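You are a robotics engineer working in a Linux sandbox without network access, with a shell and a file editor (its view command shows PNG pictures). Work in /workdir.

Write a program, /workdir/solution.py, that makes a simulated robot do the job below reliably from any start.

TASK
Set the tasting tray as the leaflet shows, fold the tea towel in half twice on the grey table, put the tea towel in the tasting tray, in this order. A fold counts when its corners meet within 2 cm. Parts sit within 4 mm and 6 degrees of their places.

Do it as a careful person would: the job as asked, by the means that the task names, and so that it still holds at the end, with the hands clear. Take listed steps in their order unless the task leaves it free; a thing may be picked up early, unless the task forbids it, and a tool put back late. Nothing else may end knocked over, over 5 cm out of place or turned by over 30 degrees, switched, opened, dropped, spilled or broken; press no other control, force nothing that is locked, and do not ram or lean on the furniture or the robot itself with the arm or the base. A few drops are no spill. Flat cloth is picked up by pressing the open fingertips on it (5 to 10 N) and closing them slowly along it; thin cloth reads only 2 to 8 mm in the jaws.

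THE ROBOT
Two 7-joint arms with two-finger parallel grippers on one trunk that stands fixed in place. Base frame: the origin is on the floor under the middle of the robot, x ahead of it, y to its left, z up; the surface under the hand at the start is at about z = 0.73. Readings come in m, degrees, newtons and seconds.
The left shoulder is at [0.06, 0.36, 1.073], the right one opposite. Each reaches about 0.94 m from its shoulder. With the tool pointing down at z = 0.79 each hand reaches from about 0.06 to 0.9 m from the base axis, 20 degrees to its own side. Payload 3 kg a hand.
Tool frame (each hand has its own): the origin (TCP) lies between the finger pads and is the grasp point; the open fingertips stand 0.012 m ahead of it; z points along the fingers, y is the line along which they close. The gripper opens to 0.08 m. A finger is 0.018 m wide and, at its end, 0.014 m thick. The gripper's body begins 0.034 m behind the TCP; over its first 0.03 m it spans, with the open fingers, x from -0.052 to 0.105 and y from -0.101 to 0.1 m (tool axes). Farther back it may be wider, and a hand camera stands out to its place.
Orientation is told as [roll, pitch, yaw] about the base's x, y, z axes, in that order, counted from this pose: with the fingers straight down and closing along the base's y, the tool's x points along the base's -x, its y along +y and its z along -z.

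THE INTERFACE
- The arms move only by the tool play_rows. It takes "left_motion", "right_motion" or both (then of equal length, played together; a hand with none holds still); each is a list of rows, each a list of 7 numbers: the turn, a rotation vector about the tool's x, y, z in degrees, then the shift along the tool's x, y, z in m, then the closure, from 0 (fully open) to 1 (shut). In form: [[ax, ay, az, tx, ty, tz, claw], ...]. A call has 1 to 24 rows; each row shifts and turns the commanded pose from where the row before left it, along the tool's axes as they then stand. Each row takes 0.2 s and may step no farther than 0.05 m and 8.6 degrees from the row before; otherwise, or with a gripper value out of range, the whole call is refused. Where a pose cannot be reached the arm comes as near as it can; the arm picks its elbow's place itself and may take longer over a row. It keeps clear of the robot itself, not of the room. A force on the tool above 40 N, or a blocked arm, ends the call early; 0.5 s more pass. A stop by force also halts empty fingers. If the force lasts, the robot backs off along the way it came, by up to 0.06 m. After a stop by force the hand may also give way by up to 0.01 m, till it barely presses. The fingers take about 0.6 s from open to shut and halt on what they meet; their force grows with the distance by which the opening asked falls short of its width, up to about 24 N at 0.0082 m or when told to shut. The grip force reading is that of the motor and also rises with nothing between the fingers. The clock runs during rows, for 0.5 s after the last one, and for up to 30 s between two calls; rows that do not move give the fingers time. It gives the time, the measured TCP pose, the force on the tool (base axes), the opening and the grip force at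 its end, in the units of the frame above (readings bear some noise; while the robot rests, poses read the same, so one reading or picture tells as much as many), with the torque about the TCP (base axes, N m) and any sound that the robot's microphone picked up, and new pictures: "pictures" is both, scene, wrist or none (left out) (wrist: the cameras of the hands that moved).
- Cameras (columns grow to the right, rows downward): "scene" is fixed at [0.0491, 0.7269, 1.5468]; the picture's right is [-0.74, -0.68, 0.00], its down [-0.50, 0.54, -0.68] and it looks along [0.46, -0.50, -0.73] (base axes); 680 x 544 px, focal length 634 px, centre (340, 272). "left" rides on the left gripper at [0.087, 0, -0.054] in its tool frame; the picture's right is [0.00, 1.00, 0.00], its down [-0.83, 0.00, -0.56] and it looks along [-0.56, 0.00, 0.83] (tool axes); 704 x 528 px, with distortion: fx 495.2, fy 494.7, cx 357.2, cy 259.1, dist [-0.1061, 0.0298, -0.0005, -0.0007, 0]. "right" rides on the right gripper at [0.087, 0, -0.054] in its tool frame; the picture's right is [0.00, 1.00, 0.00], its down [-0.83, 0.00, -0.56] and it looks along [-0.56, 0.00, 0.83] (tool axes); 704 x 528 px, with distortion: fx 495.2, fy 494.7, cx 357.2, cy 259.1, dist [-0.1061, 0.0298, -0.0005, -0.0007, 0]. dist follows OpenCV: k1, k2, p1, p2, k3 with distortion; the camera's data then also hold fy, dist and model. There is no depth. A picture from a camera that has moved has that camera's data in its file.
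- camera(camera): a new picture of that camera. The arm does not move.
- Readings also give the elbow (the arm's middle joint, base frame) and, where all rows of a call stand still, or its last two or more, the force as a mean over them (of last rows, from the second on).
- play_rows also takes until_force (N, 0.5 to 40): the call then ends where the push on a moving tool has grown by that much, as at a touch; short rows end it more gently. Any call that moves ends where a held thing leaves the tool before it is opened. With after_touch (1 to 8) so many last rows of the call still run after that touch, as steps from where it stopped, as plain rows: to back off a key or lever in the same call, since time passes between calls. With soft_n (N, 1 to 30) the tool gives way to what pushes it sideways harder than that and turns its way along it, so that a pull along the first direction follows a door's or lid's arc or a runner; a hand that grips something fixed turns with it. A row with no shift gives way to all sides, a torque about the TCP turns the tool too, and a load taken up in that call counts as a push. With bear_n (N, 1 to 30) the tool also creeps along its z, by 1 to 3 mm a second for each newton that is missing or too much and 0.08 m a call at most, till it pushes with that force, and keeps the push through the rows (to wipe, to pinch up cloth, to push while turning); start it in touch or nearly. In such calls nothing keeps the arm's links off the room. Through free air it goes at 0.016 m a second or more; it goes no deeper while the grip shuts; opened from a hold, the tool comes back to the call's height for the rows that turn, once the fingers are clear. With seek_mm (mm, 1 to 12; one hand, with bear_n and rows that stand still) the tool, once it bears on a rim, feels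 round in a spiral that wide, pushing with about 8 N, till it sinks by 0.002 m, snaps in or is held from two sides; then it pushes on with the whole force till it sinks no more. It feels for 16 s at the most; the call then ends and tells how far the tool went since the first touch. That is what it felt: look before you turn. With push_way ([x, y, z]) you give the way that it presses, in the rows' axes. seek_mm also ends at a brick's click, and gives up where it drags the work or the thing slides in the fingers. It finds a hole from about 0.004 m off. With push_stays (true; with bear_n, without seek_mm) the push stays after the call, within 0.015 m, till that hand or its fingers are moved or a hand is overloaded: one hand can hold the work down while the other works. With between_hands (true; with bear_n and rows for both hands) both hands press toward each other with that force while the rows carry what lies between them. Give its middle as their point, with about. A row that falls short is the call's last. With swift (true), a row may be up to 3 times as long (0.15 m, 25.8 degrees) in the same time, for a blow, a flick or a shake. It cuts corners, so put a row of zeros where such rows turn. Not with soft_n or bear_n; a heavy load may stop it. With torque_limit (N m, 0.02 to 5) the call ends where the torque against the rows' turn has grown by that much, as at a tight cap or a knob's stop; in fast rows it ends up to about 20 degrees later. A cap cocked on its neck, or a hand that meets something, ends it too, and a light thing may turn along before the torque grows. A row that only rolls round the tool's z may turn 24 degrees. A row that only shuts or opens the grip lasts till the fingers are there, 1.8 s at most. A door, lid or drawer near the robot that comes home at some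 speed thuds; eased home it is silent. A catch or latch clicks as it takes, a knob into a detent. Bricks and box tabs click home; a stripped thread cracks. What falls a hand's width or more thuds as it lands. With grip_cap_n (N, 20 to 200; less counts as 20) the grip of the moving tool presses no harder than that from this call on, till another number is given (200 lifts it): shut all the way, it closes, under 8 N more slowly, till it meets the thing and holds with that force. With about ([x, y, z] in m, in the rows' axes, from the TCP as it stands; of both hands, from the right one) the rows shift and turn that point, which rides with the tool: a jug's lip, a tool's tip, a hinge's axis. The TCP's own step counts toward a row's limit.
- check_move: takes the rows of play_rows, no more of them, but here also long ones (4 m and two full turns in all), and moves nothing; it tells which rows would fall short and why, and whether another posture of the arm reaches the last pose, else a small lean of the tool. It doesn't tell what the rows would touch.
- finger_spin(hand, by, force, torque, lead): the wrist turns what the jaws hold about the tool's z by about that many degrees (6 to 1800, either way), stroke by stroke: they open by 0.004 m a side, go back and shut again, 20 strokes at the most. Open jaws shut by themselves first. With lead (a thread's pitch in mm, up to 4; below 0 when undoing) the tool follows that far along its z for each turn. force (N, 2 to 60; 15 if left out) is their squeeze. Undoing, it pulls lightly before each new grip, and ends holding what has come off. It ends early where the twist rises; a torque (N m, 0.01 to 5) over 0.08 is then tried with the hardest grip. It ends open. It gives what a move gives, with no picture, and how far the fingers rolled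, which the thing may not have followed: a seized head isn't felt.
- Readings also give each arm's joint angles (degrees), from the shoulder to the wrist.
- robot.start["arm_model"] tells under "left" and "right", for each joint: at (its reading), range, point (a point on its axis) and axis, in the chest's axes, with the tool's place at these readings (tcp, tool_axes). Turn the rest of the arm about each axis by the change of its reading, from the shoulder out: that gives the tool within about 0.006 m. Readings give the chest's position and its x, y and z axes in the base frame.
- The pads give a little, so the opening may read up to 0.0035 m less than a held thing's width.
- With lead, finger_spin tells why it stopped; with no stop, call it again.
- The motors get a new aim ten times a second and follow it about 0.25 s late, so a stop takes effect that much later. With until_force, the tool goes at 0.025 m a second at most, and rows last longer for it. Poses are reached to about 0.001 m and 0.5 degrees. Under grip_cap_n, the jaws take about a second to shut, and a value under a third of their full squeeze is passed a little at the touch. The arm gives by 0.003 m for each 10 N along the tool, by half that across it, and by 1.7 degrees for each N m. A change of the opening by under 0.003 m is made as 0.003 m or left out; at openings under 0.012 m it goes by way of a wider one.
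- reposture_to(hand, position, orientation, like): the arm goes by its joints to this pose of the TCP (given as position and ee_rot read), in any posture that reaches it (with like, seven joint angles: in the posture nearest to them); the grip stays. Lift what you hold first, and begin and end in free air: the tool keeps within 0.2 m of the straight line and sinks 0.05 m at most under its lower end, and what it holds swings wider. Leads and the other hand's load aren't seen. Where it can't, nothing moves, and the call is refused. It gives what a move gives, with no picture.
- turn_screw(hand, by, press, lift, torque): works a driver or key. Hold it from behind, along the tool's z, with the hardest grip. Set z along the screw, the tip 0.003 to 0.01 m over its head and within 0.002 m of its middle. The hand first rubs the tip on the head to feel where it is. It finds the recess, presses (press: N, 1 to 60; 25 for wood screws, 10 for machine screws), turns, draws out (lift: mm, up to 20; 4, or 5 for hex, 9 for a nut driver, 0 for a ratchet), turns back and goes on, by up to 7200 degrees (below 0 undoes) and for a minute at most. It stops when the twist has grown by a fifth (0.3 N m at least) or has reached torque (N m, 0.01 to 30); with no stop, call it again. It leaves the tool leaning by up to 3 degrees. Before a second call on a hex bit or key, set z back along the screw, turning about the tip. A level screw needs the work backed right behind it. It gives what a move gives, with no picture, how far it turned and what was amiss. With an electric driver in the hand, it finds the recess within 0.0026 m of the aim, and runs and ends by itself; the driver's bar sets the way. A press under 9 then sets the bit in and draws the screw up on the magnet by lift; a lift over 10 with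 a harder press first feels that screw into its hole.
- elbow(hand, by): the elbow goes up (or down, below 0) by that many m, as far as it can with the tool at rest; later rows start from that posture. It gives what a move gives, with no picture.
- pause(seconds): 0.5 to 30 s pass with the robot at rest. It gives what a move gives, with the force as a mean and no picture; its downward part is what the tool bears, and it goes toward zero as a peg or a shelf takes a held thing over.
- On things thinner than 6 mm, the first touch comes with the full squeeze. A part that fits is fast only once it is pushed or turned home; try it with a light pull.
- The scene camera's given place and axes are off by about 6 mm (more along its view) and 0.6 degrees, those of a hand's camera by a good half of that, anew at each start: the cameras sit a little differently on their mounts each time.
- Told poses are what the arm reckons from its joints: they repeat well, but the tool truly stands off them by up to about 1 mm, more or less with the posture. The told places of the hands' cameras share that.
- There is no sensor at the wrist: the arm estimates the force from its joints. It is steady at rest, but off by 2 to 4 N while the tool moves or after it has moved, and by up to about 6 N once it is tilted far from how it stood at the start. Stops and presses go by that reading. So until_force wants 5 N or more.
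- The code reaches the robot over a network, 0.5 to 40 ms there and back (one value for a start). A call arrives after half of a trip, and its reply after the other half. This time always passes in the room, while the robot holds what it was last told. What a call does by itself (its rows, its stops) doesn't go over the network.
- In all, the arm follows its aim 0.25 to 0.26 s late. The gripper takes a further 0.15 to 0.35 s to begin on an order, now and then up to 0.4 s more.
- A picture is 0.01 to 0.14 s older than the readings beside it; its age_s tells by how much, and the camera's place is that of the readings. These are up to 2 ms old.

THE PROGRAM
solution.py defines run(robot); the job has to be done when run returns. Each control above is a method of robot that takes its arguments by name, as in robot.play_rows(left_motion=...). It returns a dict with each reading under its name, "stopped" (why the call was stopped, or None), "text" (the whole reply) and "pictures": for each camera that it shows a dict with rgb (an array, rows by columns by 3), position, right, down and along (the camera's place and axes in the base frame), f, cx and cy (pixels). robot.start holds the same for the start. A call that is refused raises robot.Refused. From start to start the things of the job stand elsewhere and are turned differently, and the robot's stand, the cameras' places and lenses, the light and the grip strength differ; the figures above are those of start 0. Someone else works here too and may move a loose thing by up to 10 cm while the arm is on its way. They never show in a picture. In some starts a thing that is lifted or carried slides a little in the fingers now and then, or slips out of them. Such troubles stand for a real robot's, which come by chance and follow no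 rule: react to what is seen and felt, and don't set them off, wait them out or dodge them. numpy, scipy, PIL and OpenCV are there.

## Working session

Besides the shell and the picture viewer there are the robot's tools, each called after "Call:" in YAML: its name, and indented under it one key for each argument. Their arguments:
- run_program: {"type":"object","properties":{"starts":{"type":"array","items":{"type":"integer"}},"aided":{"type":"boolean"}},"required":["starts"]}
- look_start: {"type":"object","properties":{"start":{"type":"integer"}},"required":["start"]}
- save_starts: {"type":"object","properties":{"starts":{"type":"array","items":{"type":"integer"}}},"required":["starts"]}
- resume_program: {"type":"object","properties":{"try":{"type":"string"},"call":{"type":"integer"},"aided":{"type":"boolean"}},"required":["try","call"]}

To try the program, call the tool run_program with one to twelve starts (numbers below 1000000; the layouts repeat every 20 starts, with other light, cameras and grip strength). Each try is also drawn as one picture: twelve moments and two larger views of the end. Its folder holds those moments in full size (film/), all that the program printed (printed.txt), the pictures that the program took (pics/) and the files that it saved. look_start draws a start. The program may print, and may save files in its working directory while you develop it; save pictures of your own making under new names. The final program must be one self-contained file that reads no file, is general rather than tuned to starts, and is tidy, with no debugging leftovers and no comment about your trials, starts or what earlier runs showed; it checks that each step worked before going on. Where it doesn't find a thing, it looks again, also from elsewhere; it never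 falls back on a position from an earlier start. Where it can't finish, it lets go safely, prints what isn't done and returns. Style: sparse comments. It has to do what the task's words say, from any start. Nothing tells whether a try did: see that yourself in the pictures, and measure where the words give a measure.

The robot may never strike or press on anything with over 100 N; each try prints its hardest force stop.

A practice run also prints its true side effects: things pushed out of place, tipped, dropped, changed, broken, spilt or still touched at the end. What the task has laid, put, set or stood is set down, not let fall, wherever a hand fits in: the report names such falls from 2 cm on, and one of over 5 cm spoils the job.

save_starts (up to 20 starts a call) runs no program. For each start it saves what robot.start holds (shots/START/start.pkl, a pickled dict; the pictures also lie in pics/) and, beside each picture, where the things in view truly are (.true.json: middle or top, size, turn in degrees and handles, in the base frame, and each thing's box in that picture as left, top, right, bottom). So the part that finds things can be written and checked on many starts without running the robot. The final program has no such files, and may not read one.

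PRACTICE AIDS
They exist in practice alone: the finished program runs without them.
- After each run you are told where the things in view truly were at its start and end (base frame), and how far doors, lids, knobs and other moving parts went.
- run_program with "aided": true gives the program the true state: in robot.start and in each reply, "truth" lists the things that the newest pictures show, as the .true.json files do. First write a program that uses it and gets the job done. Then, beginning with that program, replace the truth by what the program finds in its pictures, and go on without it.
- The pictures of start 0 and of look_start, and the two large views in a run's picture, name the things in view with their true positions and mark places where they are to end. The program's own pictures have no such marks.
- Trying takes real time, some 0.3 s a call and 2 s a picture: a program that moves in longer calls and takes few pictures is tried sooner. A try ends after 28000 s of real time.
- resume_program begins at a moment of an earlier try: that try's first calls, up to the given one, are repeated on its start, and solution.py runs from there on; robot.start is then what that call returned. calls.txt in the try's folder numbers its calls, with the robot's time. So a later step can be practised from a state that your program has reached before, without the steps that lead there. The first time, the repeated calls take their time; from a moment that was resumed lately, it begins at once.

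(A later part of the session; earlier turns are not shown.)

```bash
cd /workdir && for r in 154 155 156 157 158 159 160 161 162 163 164 165 166; do for d in runs/${r}_*; do echo "== $d"; grep -E "CLAMP|SCOOP| w |hung|laid|LOOK" $d/log.txt | cut -c6-230; done; done; cat dev/states.py | head -30
```

```text
== runs/154_start17
 604 #4 LOOK 2 area 0.0351 [231. 157. 228. 152.] rag 11 T[[575,-151,8],[578,-154,6],[573,-159,4],[575,-154,1]] o0.26 S9/8
 630 #17 LOOK 2 area 0.0332 [237. 157. 208. 150.] rag 9 T[[571,-139,9],[573,-143,8],[568,-149,4],[570,-145,1]] o0.24 S12/10
 658 #30 LOOK 2 area 0.0333 [234. 147. 209. 150.] rag 7 T[[563,-132,9],[566,-135,8],[562,-142,4],[563,-138,1]] o0.24 S11/10
 687 #45 LOOK 2 area 0.0319 [228. 154. 201. 149.] rag 12 T[[556,-109,9],[558,-113,8],[555,-120,4],[555,-115,1]] o0.24 S12/11
 715 #60 LOOK 2 area 0.0320 [228. 154. 202. 149.] rag 10 T[[551,-89,9],[552,-92,8],[549,-99,4],[549,-95,1]] o0.24 S11/10
 743 #75 LOOK 2 area 0.0319 [228. 156. 203. 157.] rag 19 T[[545,-72,8],[546,-76,7],[543,-83,3],[543,-79,1]] o0.24 S12/11
 773 #90 LOOK 2 area 0.0317 [227. 154. 205. 160.] rag 22 T[[541,-43,8],[542,-48,8],[538,-55,3],[539,-52,1]] o0.24 S13/12
== runs/155_start17
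 604 #4 LOOK 2 area 0.0352 [232. 158. 228. 152.] rag 11 T[[575,-151,8],[578,-154,6],[573,-159,4],[575,-154,1]] o0.26 S9/8
 632 #19 LOOK 2 area 0.0318 [221. 157. 191. 151.] rag 12 T[[589,-390,12],[586,-396,12],[584,-394,10],[582,-382,7]] o0.24 S15/15
== runs/156_start17
 604 #4 LOOK 2 area 0.0351 [232. 158. 227. 151.] rag 11 T[[575,-151,8],[578,-154,6],[573,-159,4],[575,-154,1]] o0.26 S9/8
 636 #21 LOOK 2 area 0.0327 [227. 151. 172. 161.] rag 13 T[[578,-413,12],[579,-419,12],[577,-401,10],[578,-386,7]] o0.25 S33/33
== runs/157_start17
 604 #4 LOOK 2 area 0.0352 [232. 158. 228. 152.] rag 11 T[[575,-151,8],[578,-154,6],[573,-159,4],[575,-154,1]] o0.26 S9/8
== runs/158_start17
 604 #4 LOOK 2 area 0.0352 [232. 158. 228. 151.] rag 10 T[[575,-151,8],[578,-154,6],[573,-159,4],[575,-154,1]] o0.26 S9/8
 626 #14 LOOK 2 area 0.0358 [161. 225. 171. 228.] rag 11 T[[733,-67,8],[729,-69,7],[724,-64,4],[729,-65,1]] o0.26 S10/9
 663 #33 LOOK 2 area 0.0335 [194. 164. 246. 160.] rag 16 T[[671,-380,14],[675,-383,13],[669,-388,9],[657,-389,7]] o0.23 S20/19
== runs/159_start17
 628 #5 LOOK 2 area 0.0358 [160. 226. 170. 228.] rag 11 T[[733,-67,8],[729,-69,7],[724,-64,4],[729,-65,1]] o0.26 S10/9
 669 #24 LOOK 2 area 0.0285 [137. 149. 217. 160.] rag 28 T[[672,-372,15],[673,-376,13],[660,-375,9],[660,-373,7]] o0.20 S15/13
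== runs/160_start17
 626 #5 LOOK 2 area 0.0357 [161. 225. 170. 228.] rag 11 T[[733,-67,8],[729,-69,7],[724,-64,4],[729,-65,1]] o0.26 S10/9
 662 #24 LOOK 2 area 0.0280 [134. 126. 218. 166.] rag 30 T[[700,-366,9],[682,-366,12],[677,-367,8],[681,-366,7]] o0.20 S23/23
== runs/161_start17
 604 #4 LOOK 2 area 0.0353 [231. 158. 228. 151.] rag 10 T[[575,-151,8],[578,-154,6],[573,-159,4],[575,-154,1]] o0.26 S9/8
 627 #14 LOOK 2 area 0.0337 [224. 155. 222. 152.] rag 8 T[[395,-17,7],[398,-21,5],[394,-25,-3],[397,-21,-7]] o0.26 S15/8
 632 #15 CLAMP 30 0.45 0.005 0.006 0.06 over [0.02487844 0.02426079]
 642 #24 w 0.009 [-1.1 -1.3 -0.4] T[[413,-16,33],[403,-23,22],[396,-32,18],[395,-29,10]] o0.26 S32/23
 646 #27 hung T[[577,-58,258],[562,-33,262],[508,-37,267],[505,-36,267]] o0.06 S76/75
 657 #33 laid [-0.3, -0.1, 90.4] T[[804,-398,49],[796,-401,45],[780,-414,54],[778,-414,54]] o0.23 S31/31
 664 #39 LOOK 2 area 0.0353 [229. 153. 229. 158.] rag 6 T[[823,-396,21],[820,-400,18],[822,-410,25],[815,-405,23]] o0.26 S15/14
== runs/162_start17
 626 #5 LOOK 2 area 0.0337 [224. 155. 222. 151.] rag 7 T[[395,-17,7],[398,-21,5],[394,-25,-3],[397,-21,-7]] o0.26 S15/8
 630 #6 CLAMP 15 0.42 0.005 0.006 0.07 over [0.02616733 0.02380234]
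 641 #15 w 0.0032 [-1.5 -0.8 -0.5] T[[413,-23,38],[412,-26,32],[393,-26,-1],[396,-22,-5]] o0.26 S46/20
 645 #18 hung T[[566,-57,258],[528,-26,261],[394,-25,-4],[397,-21,-8]] o0.21 S317/175
 657 #24 laid [-0.2, 0.2, 90.4] T[[767,-413,48],[758,-414,47],[579,-200,4],[583,-201,1]] o0.32 S287/284
 668 #34 LOOK 2 area 0.0420 [151. 304. 109. 438.] rag 65 T[[788,-410,8],[777,-406,8],[579,-200,4],[583,-201,1]] o0.34 S296/296
== runs/163_start17
 627 #5 LOOK 2 area 0.0337 [225. 155. 222. 151.] rag 8 T[[395,-17,7],[398,-21,5],[394,-25,-3],[397,-21,-7]] o0.26 S15/8
 632 #6 CLAMP 45 0.42 0.005 0.006 0.06 over [0.02649941 0.0240875 ]
 642 #15 w 0.004 [-0.4 -1.7 -0.6] T[[405,-15,25],[401,-21,15],[396,-27,13],[395,-26,4]] o0.26 S26/15
 646 #18 hung T[[563,-37,265],[522,-20,266],[516,-26,268],[509,-25,264]] o0.06 S55/55
 658 #24 laid [-0.4, -0.1, 90.0] T[[786,-428,44],[751,-404,48],[743,-409,50],[738,-407,45]] o0.23 S52/52
 667 #32 LOOK 2 area 0.0357 [238. 154. 224. 156.] rag 14 T[[812,-403,8],[791,-402,9],[785,-409,11],[775,-406,15]] o0.27 S38/37
== runs/164_start17
 626 #5 LOOK 2 area 0.0336 [224. 155. 222. 151.] rag 8 T[[395,-17,7],[398,-21,5],[394,-25,-3],[397,-21,-7]] o0.26 S15/8
 630 #6 CLAMP 40 0.42 0.005 0.006 0.06 over [0.02589499 0.0237217 ]
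 641 #15 w 0.0122 [-0.4 -1.2 -0.6] T[[398,-18,15],[400,-22,12],[394,-30,10],[396,-28,3]] o0.26 S16/13
 645 #18 hung T[[556,-27,267],[526,-19,265],[512,-29,267],[508,-26,254]] o0.07 S50/48
 660 #25 laid [0.1, 0.0, -90.0] T[[725,-523,52],[748,-527,44],[754,-519,46],[760,-522,33]] o0.22 S40/35
 669 #33 LOOK 2 area 0.0330 [216. 146. 217. 156.] rag 6 T[[771,-527,13],[769,-526,12],[777,-518,9],[770,-526,7]] o0.24 S12/11
== runs/165_start17
 627 #5 LOOK 2 area 0.0336 [224. 155. 222. 151.] rag 8 T[[395,-17,7],[398,-21,5],[394,-25,-3],[397,-21,-7]] o0.26 S15/8
 632 #6 SCOOP 0.022 [(17, 62), (17, 46), (13, 41), (9, 36), (6, 30), (6, 20), (6, 13)] over [0.02591679 0.02376149]
 647 #19 w 0.0047
 648 #21 w 0.0047 [-0.7  0.3  1.1] T[[412,-26,45],[411,-36,38],[401,-45,8],[395,-21,-5]] o0.26 S53/25
 652 #24 hung T[[500,-28,282],[491,-47,269],[491,-55,255],[539,-80,53]] o0.09 S238/65
 668 #31 laid [0.2, 0.0, -89.9] T[[743,-524,68],[778,-484,22],[775,-472,26],[590,-452,15]] o0.22 S191/191
 677 #39 LOOK 2 area 0.0329 [229. 129. 233. 154.] rag 17 T[[786,-524,19],[783,-520,7],[781,-486,7],[589,-451,12]] o0.24 S210/210
== runs/166_start17
 627 #5 LOOK 2 area 0.0337 [224. 155. 222. 151.] rag 7 T[[395,-17,7],[398,-21,5],[394,-25,-3],[397,-21,-7]] o0.26 S15/8
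 632 #6 SCOOP [(-32, -14.5, 16, 78), (-20, -11.5, 16, 66), (-14, -6, 12.4, 58.6), (-8, 0, 7.3, 51.4), (0, 3, 4.7, 43), (8, 3, 5, 35), (9, 4, 15, 24), (12, 5, 15, 13)] over [0.02632962 0.02421252]
 653 #20 w 0.0065
 654 #22 w 0.0065 [ 0.9 -0.8  5. ] T[[422,-20,54],[406,-33,32],[404,-39,26],[403,-36,7]] o0.24 S53/26
 665 #29 hung T[[536,-18,294],[503,-35,279],[501,-39,271],[498,-35,257]] o0.07 S56/42
 681 #36 laid [0.1, 0.1, -90.0] T[[748,-525,74],[784,-507,58],[785,-508,49],[787,-513,36]] o0.22 S56/41
 688 #42 LOOK 2 area 0.0352 [230. 144. 232. 157.] rag 6 T[[812,-523,11],[811,-521,9],[812,-516,8],[806,-524,7]] o0.26 S10/10
STATES = {'009_start0': ([0.5103424199844144, -0.26332505024414354], 1.0, (0.4179999999999999, -1.86019653227127e-15), (0.825, -0.006981430430498314), {'left': [-0.0033377588291801175, 0.0038226942905159383, -0.0041524877640088, 0.000807394032860546, 0.011230152788854317, -0.0020480090227280407], 'right': [-0.0017792350606821393, -0.0024764388966132017, -0.0006875394235687301, -0.0068004135497472, -0.002230000547492187, 0.0023473742586880082]}), '009_start11': ([0.3085200663823626, -0.31520780202990717], -0.5, (0.21599999999999997, 0.006981430430494594), (0.6260000000000001, 0.013963541449179741), {'left': [-0.0038925443167047726, 0.002465314590753182, 0.000549715494519444, 0.0057447582130456445, 0.015425750622881191, -0.00034441196652227045], 'right': [-0.001186268480758819, 0.0003411223248757048, 0.004164628581350104, -0.013508479996438623, -0.005021547273814239, 0.0035063851627989504]}), '009_start12': ([0.5060076660397427, -0.31531481021496355], 1.0, (0.4159999999999999, -0.006981430430498314), (0.821, -0.006981430430498314), {'left': [-0.0015965259321112008, -0.0014911682129948004, 0.001366645353631517, -0.0005875356351872778, -0.005935397164147199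, -0.001615781007372894], 'right': [0.0014772910369497102, -0.0011106242249770105, -0.001607035873734851, -0.0008149973713693519, 0.0030783498271447973, -0.00023280431010268661]}), '009_start13': ([0.4579499786903761, -0.46203581554278084], 0.5, (0.3660000000000001, -1.86019653227127e-15), (0.78, -1.86019653227127e-15), {'left': [-0.0023302022741570104, -0.0037580532206287084, -0.001538749770281798, 0.0008108312905977398, -0.002199842491511333, 0.0035395931603940407], 'right': [0.0011181246793375548, -0.0017946773591333324, 0.0022729298037705765, -0.003612441865656867, 0.0031313305125020277, -0.0015667737998409836]}), '009_start3': ([0.45655837167679125, -0.314073328988001], 1.0, (0.3660000000000001, -1.86019653227127e-15), (0.7750000000000001, -1.86019653227127e-15), {'left': [0.001357771301611838, -0.001898972768994271, -0.004358753314751743, -0.008964233114014635, 0.0006268056990788657, 0.0026307859518906545], 'right': [0.0007286308943180317, 0.000653198383788034, -0.0035051927199612693, 0.0005332734145070998, -0.0006521137103483477, -0.0005704633789650243]}), '009_start4': ([0.40886898673196853, -0.3184492933238039], 0.0, (0.31499999999999995, -1.86019653227127e-15), (0.7350000000000001, -0.006981430430498314), {'left': [-0.00019599490759635572, 0.003550408490491962, -0.0010436987987969006, 0.0026517841808414615, -0.0008700149167685251, 0.003958198226539013], 'right': [0.00260699690987591, 0.007440850482504068, 0.0037154184021351835, -0.007226597515016859, 0.00437423927687003, 0.002433278306589434]}), '009_start5': ([0.5080575285427681, -0.3141301938378155], -1.0, (0.4159999999999999, -1.86019653227127e-15), (0.8320000000000001, -1.86019653227127e-15), {'left': [0.0026229353383321686, -0.002025720171583613, 8.51473560381406e-05, 0.0023136432918578185, -0.0013300548748955221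, 0.0020452559614167524], 'right': [0.003183600560215277, 0.003060549058686627, 0.004232184434911072, -0.0016652997028493363, -0.0011141149831468582, 0.0010707693718995882]}), '009_start9': ([0.3569208956222799, -0.31519756217164746], -1.5, (0.264, 0.006981430430494594), (0.6759999999999999, 0.013963541449179741), {'left': [-0.0008459169763798535, -0.0006547004034774273, 0.00032316711423877693, -0.002900530399888869, 0.0007138053791145956, 0.010355449830689641], 'right': [0.0009985990527876733, 0.002751884550987618, -0.0031040048694026857, -0.004233217804703591, 0.0012613563843584736, -0.0013634575505035817]}), '010_start16': ([0.556607093053065, -0.36428751559375283], 0.0, (0.4650000000000001, -1.86019653227127e-15), (0.887, -1.86019653227127e-15), {'left': [-0.002337811051021005, 5.5101106793304024e-05, 0.0038331717740442846, 0.0019137416824346284, 0.0013708365957172044, 0.0041775715453148815], 'right': [0.0005806774501593068, -0.0024380996966180454, 0.0012608365343149434, 0.00030476789786505043, -0.0002315433182271139, 0.0016557507372300785]}), '010_start19': ([0.5079474796792952, -0.4157674403549548], 1.5, (0.41500000000000004, -0.006981430430498314), (0.8089999999999999, -0.020947013909661773), {'left': [0.0006000129842796243, 0.0035819252331414923, -0.0005490237141015297, 0.00042855176613081195, 0.0018286385739534068, 0.0024593807628084936], 'right': [0.0015114097713291822, -5.7736035078097515e-05, -0.0007036398635862872, -2.39859721587322e-05, -0.0023796469038868807, -0.0017827926418680238]}), '010_start5': ([0.5076699081559642, -0.312283069289903], 0.0, (0.4159999999999999, -1.86019653227127e-15), (0.8320000000000001, -0.006981430430498314), {'left': [0.0032937198078459534, -0.0017256937813696141, -0.0012044510584693852, 0.003413151497799538, -0.003318261180198025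, 0.002705324217436868], 'right': [0.0033483706029329556, 0.0033201991621472494, 0.003645053601731524, -0.0007782735783212318, -0.001606150196202624, 0.0020428465128058478]}), '010_start6': ([0.5058996070762833, -0.4158376470771251], -0.5, (0.4119999999999999, -1.86019653227127e-15), (0.8180000000000001, 0.02793252919658553), {'left': [0.0010484429403561618, -0.0006474894746971027, 0.0017470943579574471, -0.0010759247780316179, 0.0026957221796839645, -0.0019643003840593616], 'right': [0.00020210439945685186, 0.0013377623881479321, 0.0034002931202325283, -0.003371876958953704, 0.00035293468391236295, -0.001571135763193321]}), '011_start0': ([0.5100313563477294, -0.26285266461778567], -0.5, (0.4159999999999999, -1.86019653227127e-15), (0.8220000000000001, -1.86019653227127e-15), {'left': [-0.003261188939259531, 0.00285963612042636, -0.002844721929785366, -0.0023162159363691783, 0.009591174156343576, -0.004599524731855078], 'right': [-0.00191248591566773, -0.002165307504243239, -0.0012184008409108753, -0.005666539872513668, -0.0007243819038590323, 0.007738717166474275]}), '011_start15': ([0.5078149221031981, -0.4150703826550076], -0.5, (0.4139999999999999, -1.86019653227127e-15), (0.817, -1.86019653227127e-15), {'left': [0.0005778820592767123, -0.00016056140067688952, -0.0045821259759739235, -0.002095701463906083, 0.0013790859028580097, -0.0018262511498027974], 'right': [0.005161601620345782, -0.0026784039517816897, -0.004043537058285124, -0.003542714606557061, -0.0002909184774156341, -0.006279298234261668]}), '011_start17': ([0.5095116890740923, -0.4650715683238421], 0.5, (0.4159999999999999, -1.86019653227127e-15), (0.806, 0.006981430430494594), {'left': [0.004861236759324052, 0.002945755005576188, -0.00393277550171315, -0.0015915843093395944, 0.0025089537056301203, -0.0010524960985551983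], 'right': [-0.001322823685977044, 0.0007937021635506661, 0.004203221753621981, 0.00151711560035713, -0.00105808018019147, 0.004715392037040286]}), '011_start2': ([0.45790198855680314, -0.41302284759110497], 0.0, (0.365, -1.86019653227127e-15), (0.7690000000000001, -0.07694580648362694), {'left': [0.0013067532654781149, -0.0004282681669970922, -0.0033552897172975725, -0.0032884390083952595, 0.0025655580767656493, 0.001136476690584828], 'right': [0.0013735085176667533, -0.0015922211004668662, 0.002196322844348807, 0.001032370162726879, 0.002976011050828204, -0.0006762419950466984]}), '011_start7': ([0.40812995375050387, -0.3123908849070699], -1.0, (0.31600000000000006, -1.86019653227127e-15), (0.73, -0.006981430430498314), {'left': [-0.00236540292906711, 0.00037032048443946575, 0.005061952336485924, -0.0005015454128360741, 0.0013895467376211829, 0.0009705068237615523], 'right': [0.002006251977939779, -0.0003845784735086683, -0.009084001872425135, 8.611012260979973e-05, -0.004937052936518721, -0.0021411741716274415]}), '012_start1': ([0.4076860285616422, -0.41589476905954337], 0.5, (0.31200000000000006, -0.006981430430498314), (0.726, -0.006981430430498314), {'left': [-0.0009981178180199475, 0.0010400956301734388, 0.003329311339664835, -0.0007417098684526172, -4.164703689846035e-05, -0.002267382790588243], 'right': [0.0019226741772518335, -0.005228195822086315, -0.005182958237694496, -0.006199923403458676, 0.003643482764281712, -0.003602970386335824]}), '012_start10': ([0.45764153503919797, -0.3656662998264274], -0.5, (0.3640000000000001, -0.006981430430498314), (0.778, -0.006981430430498314), {'left': [-0.00011716034483545682, -0.0019491123905150656, -0.006210191985007256, -0.0001408242924373147, 0.0035404670891680404, 0.0031721929516888574], 'right': [0.0015418165495478956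, -0.0022699873< truncated 12073 characters >6290102295, 0.006308587146902224, 0.000999142055025207]}), '138_start22': ([0.4579218848911815, -0.41573814206727844], -0.5, (0.3639999999999999, -1.86019653227127e-15), (0.766, -0.07694580648362694), {'left': [0.0015293484916181943, -0.0029444495178469203, -0.004895673955387271, -0.00711290051574016, 0.003284179898617386, -0.005365781606970567], 'right': [0.002470939468150014, -0.0006474998335872862, -0.007400310681527169, 0.0009650019765996327, -0.0032978063891437623, -0.000506417350357595]}), '138_start26': ([0.5077928271283798, -0.4178314766348118], 0.5, (0.41300000000000026, -0.013963541449183464), (0.8180000000000001, 0.020947013909658054), {'left': [-0.0019920445940259635, 0.0012988016094218164, 4.8107381827087796e-05, -0.001954681235445391, 0.004897852713025904, -0.005740522132001966], 'right': [-0.0010393572930262477, -0.0019981527278106746, 0.002995313935452102, -0.002637588386022032, 0.00606514292680094, -0.0032020770068160813]}), '138_start29': ([0.35596031662116034, -0.3161679883824152], 0.0, (0.2650000000000001, -1.86019653227127e-15), (0.6790000000000003, 0.013963541449179741), {'left': [0.0007167430984860257, -0.005030713620577616, 0.00022948856137838014, -0.003950409927275604, 0.003760848967131843, -0.0028745149137470068], 'right': [0.000211743581048892, -0.0011096632021189874, 0.0017778516949468564, -0.011098194744201272, -0.005231463383130473, -0.0007742561836851669]}), '138_start31': ([0.30613436142375344, -0.3142365022063892], -0.5, (0.21499999999999986, -1.86019653227127e-15), (0.6259999999999999, 0.013963541449179741), {'left': [-0.0018795857290001673, -9.810320979808776e-05, 0.0029461033296603436, 0.0059093279761934375, 0.0042605490139311294, 0.012597982002136224], 'right': [0.0009340289892718535, -0.0009389610980656231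, 0.004074877611055766, -0.002605678454711401, 0.0028794976809475084, 0.0001218593768684604]}), '138_start36': ([0.5581612225560529, -0.36544561640255113], -0.5, (0.4670000000000001, -1.86019653227127e-15), (0.8879999999999999, 0.006981430430494594), {'left': [0.0003590083352678017, 0.0021822706222653916, -0.0031815738575243315, -0.002341156781126002, 0.0019476590796645343, 0.0015427966176396438], 'right': [0.0029005658213935533, 0.0021661716081062556, -0.004914587312783118, -0.0026309566187947067, 0.003083201652767862, -0.0021273952181452495]}), '141_start23': ([0.4561850519940871, -0.31723922774943136], 0.0, (0.3639999999999999, -1.86019653227127e-15), (0.7730000000000001, -0.006981430430498314), {'left': [-0.002525413272926059, -0.0015576063898705696, 0.000260407244805929, -0.004875176933558303, 0.002812426270026953, -0.0031665647078054364], 'right': [-0.005480201512038901, -0.0026708736562278783, -0.00740277564266366, -0.0012986502040955171, 0.00020340067650532478, -0.0005938972967126194]}), '141_start24': ([0.4085154361009283, -0.3151170215767344], -1.0, (0.31599999999999984, -1.86019653227127e-15), (0.7360000000000002, -0.006981430430498314), {'left': [0.0013257745037901186, 8.54185832842621e-05, -0.00531373812040331, -0.007602630305318704, -0.0007064076099515579, 0.0028310922706116202], 'right': [0.0005498347981749067, -0.0017415105720917303, -0.00031118025515822895, -0.01032806962858152, 0.0016629272603843508, 0.0013840765209010128]}), '141_start27': ([0.40818679874093855, -0.3170162926823311], 0.0, (0.31499999999999995, -0.013963541449183464), (0.7309999999999999, -0.013963541449183464), {'left': [-0.00043647448390514036, 0.0027935604911774737, 0.003743724343731955, -0.0016624466175950976, 0.0023871539110386247, -0.0005651432669674987], 'right': [0.0011751448349654478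, -0.00013417446218723258, -0.00015874273407881143, -0.0019142581919072779, 8.590142939982848e-05, -0.0006026165233931948]}), '141_start33': ([0.4552748095284341, -0.46496232811717353], 1.0, (0.3639999999999999, -0.006981430430498314), (0.7789999999999999, -0.006981430430498314), {'left': [-0.0008660846735510502, 0.0009677464618099607, 0.003045470610279087, 0.0001120022897898689, 0.0005425693583931986, -0.0033538572638893796], 'right': [0.0033753960653177843, -0.002773261649549151, 0.0006525446961207685, -0.006376483573315319, -0.0021999576620126246, -0.006637390820261278]}), '141_start35': ([0.5090503404361085, -0.41623238568855025], 0.5, (0.4159999999999999, -1.86019653227127e-15), (0.8199999999999998, -1.86019653227127e-15), {'left': [-0.0006152348648112939, 0.0026644972038813463, -0.004109083724418497, -0.002724805757094773, 0.001426131392538874, 0.002319846521928736], 'right': [0.0003414005382465119, -0.00378311523479328, -0.0026804740768118463, -0.006044206421904722, 0.0013383131740664668, -0.0016070137465959682]}), '141_start49': ([0.3561370027969852, -0.3125422390776962], -0.5, (0.26800000000000024, 0.013963541449179741), (0.6830000000000003, 0.020947013909658054), {'left': [0.004166093182835551, -0.005350922982650417, -0.0008808591557485694, -0.004419750407359529, -0.00200390933172326, 0.005111473825614392], 'right': [-0.0003693307867108091, -0.002916565087209572, -0.0009840498060820087, -0.007526007255234277, 0.005713470590393366, 0.008078486289087573]}), '144_start25': ([0.5079662250468023, -0.31649638374955], 0.0, (0.4159999999999999, -1.86019653227127e-15), (0.831, -0.006981430430498314), {'left': [0.004919062928064971, -5.155427573460274e-05, -0.000464770653327942, -0.00505462373721413, 0.0030225101029697455, -0.0058143012951269194], 'right': [-0.0026804889600798593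, -0.00566429700504075, 0.0017814109055787918, -0.0028449306300449757, -0.000496673771150851, 0.001640558091847655]}), '144_start30': ([0.4583142851634836, -0.3663198290774832], -1.5, (0.3639999999999999, -0.006981430430498314), (0.778, -0.006981430430498314), {'left': [0.003059622943381565, 0.0008245254631422402, -0.0002443106360942432, -8.183367533611207e-05, -0.0026887723151678765, 4.1990431191183666e-05], 'right': [0.0031792360825707144, -0.0022860164926537634, -0.00037043905002985046, -0.0044115679537532594, -0.00381921677412365, -0.0009270494146502573]}), '144_start32': ([0.5106601184282668, -0.31749622446817294], -0.5, (0.41900000000000004, -0.006981430430498314), (0.8239999999999998, -0.013963541449183464), {'left': [0.001491638246022592, -0.0006020492457270856, -0.0007396289003425113, 0.006049609932215901, -0.002246857685608345, -0.00173612900538142], 'right': [-0.0031341879042625313, -0.0010792481804641567, -0.006536983380477359, -0.0011053699521942665, -0.002346965935663371, 0.0004800761835531513]}), '144_start34': ([0.45748412035669395, -0.46491204255797014], 0.0, (0.3660000000000001, -1.86019653227127e-15), (0.7880000000000003, -1.86019653227127e-15), {'left': [-0.0010183908744817248, -0.0006304575964422864, 0.001292920986609103, -0.004018202130813187, 0.0015776570656557325, 0.003763171985473757], 'right': [0.0026193020990201944, -0.000908593112823534, -0.007320656397909835, -0.006784777071716838, 0.0029217245083080815, -0.0018018595774209622]}), '144_start51': ([0.3066248197057766, -0.31420311320824146], -1.0, (0.21399999999999997, -1.86019653227127e-15), (0.625, 0.006981430430494594), {'left': [0.0025199609744365387, -0.0016152483972940775, -0.0006734071367492146, 0.0022570917102415896, 0.004613270723365106, 0.0007984737748383004], 'right': [-0.0020979208745428015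, -0.0032144793759317915, -0.005628934695968638, 0.0005689245948480207, 0.003552908258259875, 0.0019496333869748767]}), '147_start37': ([0.5071031391384685, -0.4646105002985771], -1.0, (0.41400000000000015, -0.006981430430498314), (0.8010000000000002, -1.86019653227127e-15), {'left': [-0.006248820735711086, -0.004326108074846323, -0.006632445237731624, -0.0038221721713915086, 0.012902403567061268, -0.011877101181933403], 'right': [0.001661992034080853, -0.0005067114020761473, 0.0035193315765435504, -0.007783279986068033, -0.007430017362884726, 0.0036512001693038013]}), '147_start39': ([0.5066320180118893, -0.4179033558334031], 0.0, (0.41500000000000004, -1.86019653227127e-15), (0.8090000000000002, -0.013963541449183464), {'left': [0.002158959072167608, 0.00017982456663919268, 0.0035750950393914666, 0.000824049085762618, -0.0031506537583809104, 0.006264048688350686], 'right': [0.0010269269530582589, 0.0036024768325338837, -0.0034104876046912526, -0.0032350972841498535, -0.004754157255509077, -0.002464448506966461]}), '147_start40': ([0.5068006189309836, -0.263767618559535], -0.5, (0.41400000000000015, -1.86019653227127e-15), (0.8220000000000001, -0.006981430430498314), {'left': [0.0016729580221902355, -0.0015623915074181728, -0.0025236946205860673, -0.0020541666138853324, -0.0009107152142644462, 0.003543104067400519], 'right': [-0.003548024334995799, -0.0038545380997220087, 0.004449275557487457, 0.00413381170646898, -0.0016364003497904387, 0.001324724424838397]}), '147_start42': ([0.45626894739130763, -0.4157179497698342], -1.0, (0.3639999999999999, -1.86019653227127e-15), (0.766, -0.07694580648362694), {'left': [0.00402884157796831, 0.0014273689487757327, 0.004457665000904069, -0.005670970254685882, 0.005111819724090487, -0.00024532130073310303], 'right': [0.0012682299498953096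, -0.0023221506102819767, -0.0033587665434730556, -0.004789659398315793, 0.0004177572427394309, -0.00047709887083345945]}), '153_start43': ([0.45719000352976913, -0.3179560788989413], 0.0, (0.3650000000000002, -0.013963541449183464), (0.7749999999999999, -0.006981430430498314), {'left': [-0.0006426521727306547, -0.0008591577398151278, -0.0015668145101365774, -0.0005448068323431261, 0.006039441402493146, -0.0027766701531954955], 'right': [0.0014941971810796947, 0.0016649294446943162, 0.0014436745116536381, -0.007603811286615278, 0.0052535380713820655, 0.004408728715033918]}), '153_start44': ([0.40792744075698384, -0.31365136710669583], -1.0, (0.31599999999999984, 0.006981430430494594), (0.7360000000000002, -0.006981430430498314), {'left': [0.00037050370090505155, -0.0014763485885256368, -0.0021339600126344454, 0.003481017270695524, -0.0010225200654878786, 0.001430335802826648], 'right': [0.000555983609150695, -0.0035326665292855215, -0.006363299524445365, -0.006093096756442643, 0.0037680001526636782, 0.0032258894641421444]}), '153_start45': ([0.5074244313352602, -0.31371087202579706], -0.5, (0.41500000000000004, 0.006981430430494594), (0.8319999999999999, -1.86019653227127e-15), {'left': [0.0010279560200905668, 0.0012747314023584854, -0.0011833202510336564, 0.004443617832733936, 0.006348306206280851, 0.001360580485598879], 'right': [0.0005530843728932793, 0.0007850181931233256, 0.0012241104187154092, -9.596361925285771e-05, 0.0018108306329001744, -0.0002834156635521256]}), '153_start46': ([0.510319368929437, -0.41622673288295936], 1.5, (0.41500000000000004, -0.006981430430498314), (0.819, 0.020947013909658054), {'left': [-0.0002020721047379182, -0.0024786333641610265, 0.00021782168888819252, -0.003459202350931896, 0.009422782331131911, 0.0012083693558364017], 'right': [-0.0020023410743921395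, -0.002727864620461387, -0.00444927240550888, -0.009372084466759285, 0.010373081531146378, -0.008779751985093672]}), '153_start47': ([0.4103508412435124, -0.31428566079771236], 0.0, (0.31700000000000017, -1.86019653227127e-15), (0.7320000000000002, -0.006981430430498314), {'left': [-8.450197873218237e-05, -0.0002465502829351562, -0.0034330387968371295, 0.0002663284519541944, -3.68425946936504e-05, 0.0020611690550881977], 'right': [-0.001455245934284552, 0.001789187246889866, 8.312485321135207e-05, -0.012163670578139054, -1.295736602574976e-05, -2.3654700209771466e-05]}), '153_start48': ([0.45737006481893505, -0.31279562128150873], 0.0, (0.3660000000000001, -1.86019653227127e-15), (0.7800000000000002, -1.86019653227127e-15), {'left': [-0.0016578383724297032, -0.0014833195411411391, -0.0026400517746589572, -0.005678353158540849, -0.00035669063291326385, 0.012735626789512521], 'right': [-0.0011789745442326533, -0.004967566362774026, -0.0013859691265525416, -0.002739060747874674, -0.004301780770971214, -0.000559250027966405]}), '153_start52': ([0.5075993072265634, -0.31456728104613924], -1.5, (0.41400000000000015, 0.006981430430494594), (0.8199999999999998, -1.86019653227127e-15), {'left': [0.0005240647380716834, -0.0019351486112676732, -0.005078508886791554, 0.0021481770338931407, 0.0007254253900026552, 0.004672963498291544], 'right': [-0.00398719348143126, -7.331470596370572e-05, -0.0021740397279416995, -0.0024091961185736346, 0.0017361005183683647, 0.000495657909681496]}), '153_start53': ([0.4556276933864015, -0.4666994132184975], -0.5, (0.3620000000000001, -0.006981430430498314), (0.7760000000000002, -0.006981430430498314), {'left': [-0.0007364981757383199, 0.0032094775228754028, -0.007694631197871879, -0.005638789823014272, 0.004811440978944518, 0.0018913720892188195],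 'right': [0.0015131296088631344, -0.0017807498360338711, 0.0014569861765943342, -0.002609236804843228, 0.0016859281805412327, 0.0022197630079764984]}), '153_start54': ([0.45876521465135106, -0.46370851090104814], -0.5, (0.367, 0.006981430430494594), (0.7890000000000001, -1.86019653227127e-15), {'left': [-0.0054828899967734575, -0.0002351920694998237, -0.0021586633464636077, -0.002012802579315856, 0.0026144043942424, -0.00027579749235376707], 'right': [-0.00046692173712970783, -0.0017804669770724148, 0.00712573547636113, -0.003391990460878156, 0.005339886592616908, 0.005953426996705287]}), '153_start55': ([0.5073663354102254, -0.4128686156445198], 0.5, (0.41500000000000004, -0.006981430430498314), (0.819, -1.86019653227127e-15), {'left': [0.0024538822365330814, 0.0018740567045250711, 0.0064242892391917035, 0.003726178294654767, 0.0004417011233955297, -0.00015000501542092936], 'right': [0.0015192866588403385, 0.0002847563489317357, 0.0046759670175746055, -0.0011677835941769634, -0.0055790336323751424, -0.007125376812563909]}), '153_start56': ([0.5596232667515777, -0.36355658653366163], 0.0, (0.4670000000000001, -1.86019653227127e-15), (0.8900000000000001, -1.86019653227127e-15), {'left': [-0.003940319396433523, 0.001110030963426392, 0.0017649079498683808, 0.003706491188510977, -4.975026691272343e-05, 0.005141562065423685], 'right': [0.0018585993846429176, -0.004452622754795119, 0.0030670635412252526, -0.008021539838462148, 0.0015207284255875462, -0.003399858576516015]})}
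def restore(robot, run):
    robot = Traced(robot)
    if not all(h in (robot.start.get("pictures") or {}) for h in HANDS):
        robot.start = dict(robot.start, pictures={h: robot.camera(camera=h)["pictures"][h] for h in HANDS})
    bench = Bench(robot)
    _pickle.dump(bench.arms.lens, open("lens.pkl", "wb"))
    row, yaw, bench.near_edge, bench.leaflet, mount = STATES[run]
    bench.tray, bench.seated = Tray(np.array(row), yaw), list(LEAFLET_ORDER)
    for h in HANDS:
        bench.arms.mount[h][:] = mount[h]

    return bench
def towel(bench, shot=True):
    if shot: bench.arms.robot.camera(camera="scene")
    t = bench.arms.robot.truth["tea towel"]
    c = np.array(t["own_corners"])
    note("  TOWEL", c.round(3).tolist(), t["lies_open"], {k: v for k, v in t.items() if k not in ("name", "own_corners", "lies_open", "corners", "box", "centre")})
    return c
```

```bash
cd /workdir && ls runs/166_start17/pics runs/165_start17/pics; cat dev/pics.py; sed -n 1,151p src/10_view.py | grep -nE "def |class " ; grep -n "camera" runs/166_start17/trace.txt | cut -c1-60
```

```text
runs/165_start17/pics:
469_left.json
469_left.png
470_right.json
470_right.png
473_left.json
473_left.png
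479_right.json
479_right.png
482_right.json
482_right.png
485_right.json
485_right.png
489_scene.json
489_scene.png
490_right.json
490_right.png
492_scene.json
492_scene.png
496_scene.json
496_scene.png
499_scene.json
499_scene.png
500_right.json
500_right.png
505_right.json
505_right.png
507_right.json
507_right.png

runs/166_start17/pics:
469_left.json
469_left.png
470_right.json
470_right.png
473_left.json
473_left.png
479_right.json
479_right.png
482_right.json
482_right.png
485_right.json
485_right.png
491_scene.json
491_scene.png
492_right.json
492_right.png
495_left.json
495_left.png
498_scene.json
498_scene.png
502_scene.json
502_scene.png
505_scene.json
505_scene.png
506_right.json
506_right.png
511_right.json
511_right.png
import sys; sys.path.insert(0,'/workdir/dev')
from load import *
# pics.py scale cols run@n,n,... (scene pictures are cropped round the table)
scale,cols=float(sys.argv[1]),int(sys.argv[2]); out=[];names=[]
for a in sys.argv[3:]:
    run,ks=a.split('@'); d=f'/workdir/runs/{run}'
    fs=[f for f in sorted(os.listdir(d+'/pics'),key=lambda f:int(f.split('_')[0])) if f.endswith('.png') and not f.startswith('000')]
    ns=[int(l.split()[0][1:]) for l in open(d+'/trace.txt') if ' camera {' in l]
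    F=dict(zip(ns,fs[-len(ns):]))
    for k in ks.split(','):
        f=F[int(k)]; im=cv2.imread(d+'/pics/'+f)
        if 'scene' in f: im=cv2.resize(im[60:420,100:580],(704,528),interpolation=cv2.INTER_CUBIC)
        out.append(im); names.append(f'{run}@{k}')
mont(out,'/workdir/view/a.png',cols,scale,names)
3:def sample(image, uv):
11:def camera_frame(picture):
16:class View:
19:    def __init__(self, picture, lens, width, mount):
36:    def pose(self, mount=None):
42:    def place(self):
45:    def project(self, points, far_off=False):
57:    def sees(self, points):
60:    def rays(self, uv):
65:    def chart(self, grid, height=0.0):
73:class Grid:
76:    def __init__(self, low, high, cell):
81:    def around(cls, middle, reach, cell):
84:    def points(self, height=0.0):
88:    def xy(self, index):
91:    def index(self, xy):
94:    def read(self, image, xy):
98:def blur(image, sigma):
102:def disc(radius):
106:def slopes(image):
110:def edge_field(log, valid, spread):
119:def hues(rgb):
125:def ring_score(field, radii, cell):
136:def ring_mean(image, inner, outer, cell):
143:def peaks(score, apart, count):
1:#1 0.0 camera {'camera': 'left'} 
2:#2 0.0 camera {'camera': 'right'} 
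5:#5 627.3 camera {'camera': 'left'} 
11:#11 638.9 camera {'camera': 'right'} 
14:#14 641.8 camera {'camera': 'right'} 
17:#17 644.4 camera {'camera': 'right'} 
22:#22 653.6 camera {'camera': 'scene'} 
23:#23 653.6 camera {'camera': 'right'} 
26:#26 658.2 camera {'camera': 'left'} 
29:#29 664.9 camera {'camera': 'scene'} 
33:#33 674.6 camera {'camera': 'scene'} 
36:#36 681.1 camera {'camera': 'scene'} 
37:#37 681.1 camera {'camera': 'right'} 
42:#42 688.2 camera {'camera': 'right'} 
```

```bash
cd /workdir && python3 dev/pics.py 0.75 2 166_start17@23,26 165_start17@22,20; sed -n 16,72p src/10_view.py; sed -n 119,124p src/10_view.py
```

```text
class View:
    """A hand camera's picture. `lens` is the camera's told frame on the tool; `mount` corrects it (shift, turn)."""

    def __init__(self, picture, lens, width, mount):
        told = camera_frame(picture)
        self.hand = told @ np.linalg.inv(lens)
        self.told_place, self.told_axes, self.mount = told[:3, 3], told[:3, :3], mount
        self.rgb = picture["rgb"].astype(np.float32)
        self.focal = np.array([picture["f"], picture.get("fy", picture["f"])])
        self.centre = np.array([picture["cx"], picture["cy"]])
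        self.warp = np.array(picture.get("dist", np.zeros(5)), float)
        self.log = np.log(cv2.GaussianBlur(self.rgb, (0, 0), 0.8) + 8)
        self.free = np.zeros(self.rgb.shape[:2], np.float32)
        self.free[2:-2, 2:-2] = 1
        for side in (-1, 1):
            pad = block((-0.012, 0.012), (width / 2 - 0.003, width / 2 + 0.018), (-0.008, 0.015), 1)
            root = block((-0.014, 0.014), (width / 2 + 0.004, width / 2 + 0.03), (-0.02, -0.012), 1)
            corners = self.project(carried(self.hand, np.r_[pad, root] * [1, side, 1]), True)
            cv2.fillConvexPoly(self.free, cv2.convexHull(corners.astype(np.int32)), 0)

    def pose(self, mount=None):
        mount = self.mount if mount is None else mount
        return (self.told_place + self.told_axes @ mount[:3],
                self.told_axes @ Rotation.from_rotvec(mount[3:]).as_matrix())

    @property
    def place(self):
        return self.pose()[0]

    def project(self, points, far_off=False):
        place, axes = self.pose()
        q = (points - place) @ axes
        depth = np.maximum(q[..., 2], 1e-4)
        x, y = q[..., 0] / depth, q[..., 1] / depth
        r2 = x * x + y * y
        k1, k2, p1, p2, k3 = self.warp
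        gain = 1 + r2 * (k1 + r2 * (k2 + r2 * k3))
        uv = np.stack([x * gain + 2 * p1 * x * y + p2 * (r2 + 2 * x * x),
                       y * gain + p1 * (r2 + 2 * y * y) + 2 * p2 * x * y], -1) * self.focal + self.centre
        return np.clip(uv, -2e3, 3e3) if far_off else np.where(r2[..., None] < 2, uv, -50.0)

    def sees(self, points):
        return sample(self.free, self.project(points)) > 0.99

    def rays(self, uv):
        matrix = np.array([[self.focal[0], 0, self.centre[0]], [0, self.focal[1], self.centre[1]], [0, 0, 1]])
        flat = cv2.undistortPoints(np.asarray(uv, float).reshape(-1, 1, 2), matrix, self.warp).reshape(-1, 2)
        return np.c_[flat, np.ones(len(flat))] @ self.pose()[1].T

    def chart(self, grid, height=0.0):
        """The picture laid on a level plane, and where it is valid."""
        points = grid.points(height)
        uv = self.project(points)
        fineness = grid.cell * self.focal[0] / np.linalg.norm(points.mean((0, 1)) - self.place)
        return sample(cv2.GaussianBlur(self.rgb, (0, 0), max(0.5, 0.4 * fineness)), uv), sample(self.free, uv) > 0.99


def hues(rgb):
    """Red against green and blue against green, as log ratios."""
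    log = np.log(rgb + 4)
    return log[..., 0] - log[..., 1], log[..., 2] - log[..., 1]

Traceback (most recent call last):
  File "/workdir/dev/pics.py", line 11, in <module>
    f=F[int(k)]; im=cv2.imread(d+'/pics/'+f)
      ~^^^^^^^^
KeyError: 20
```

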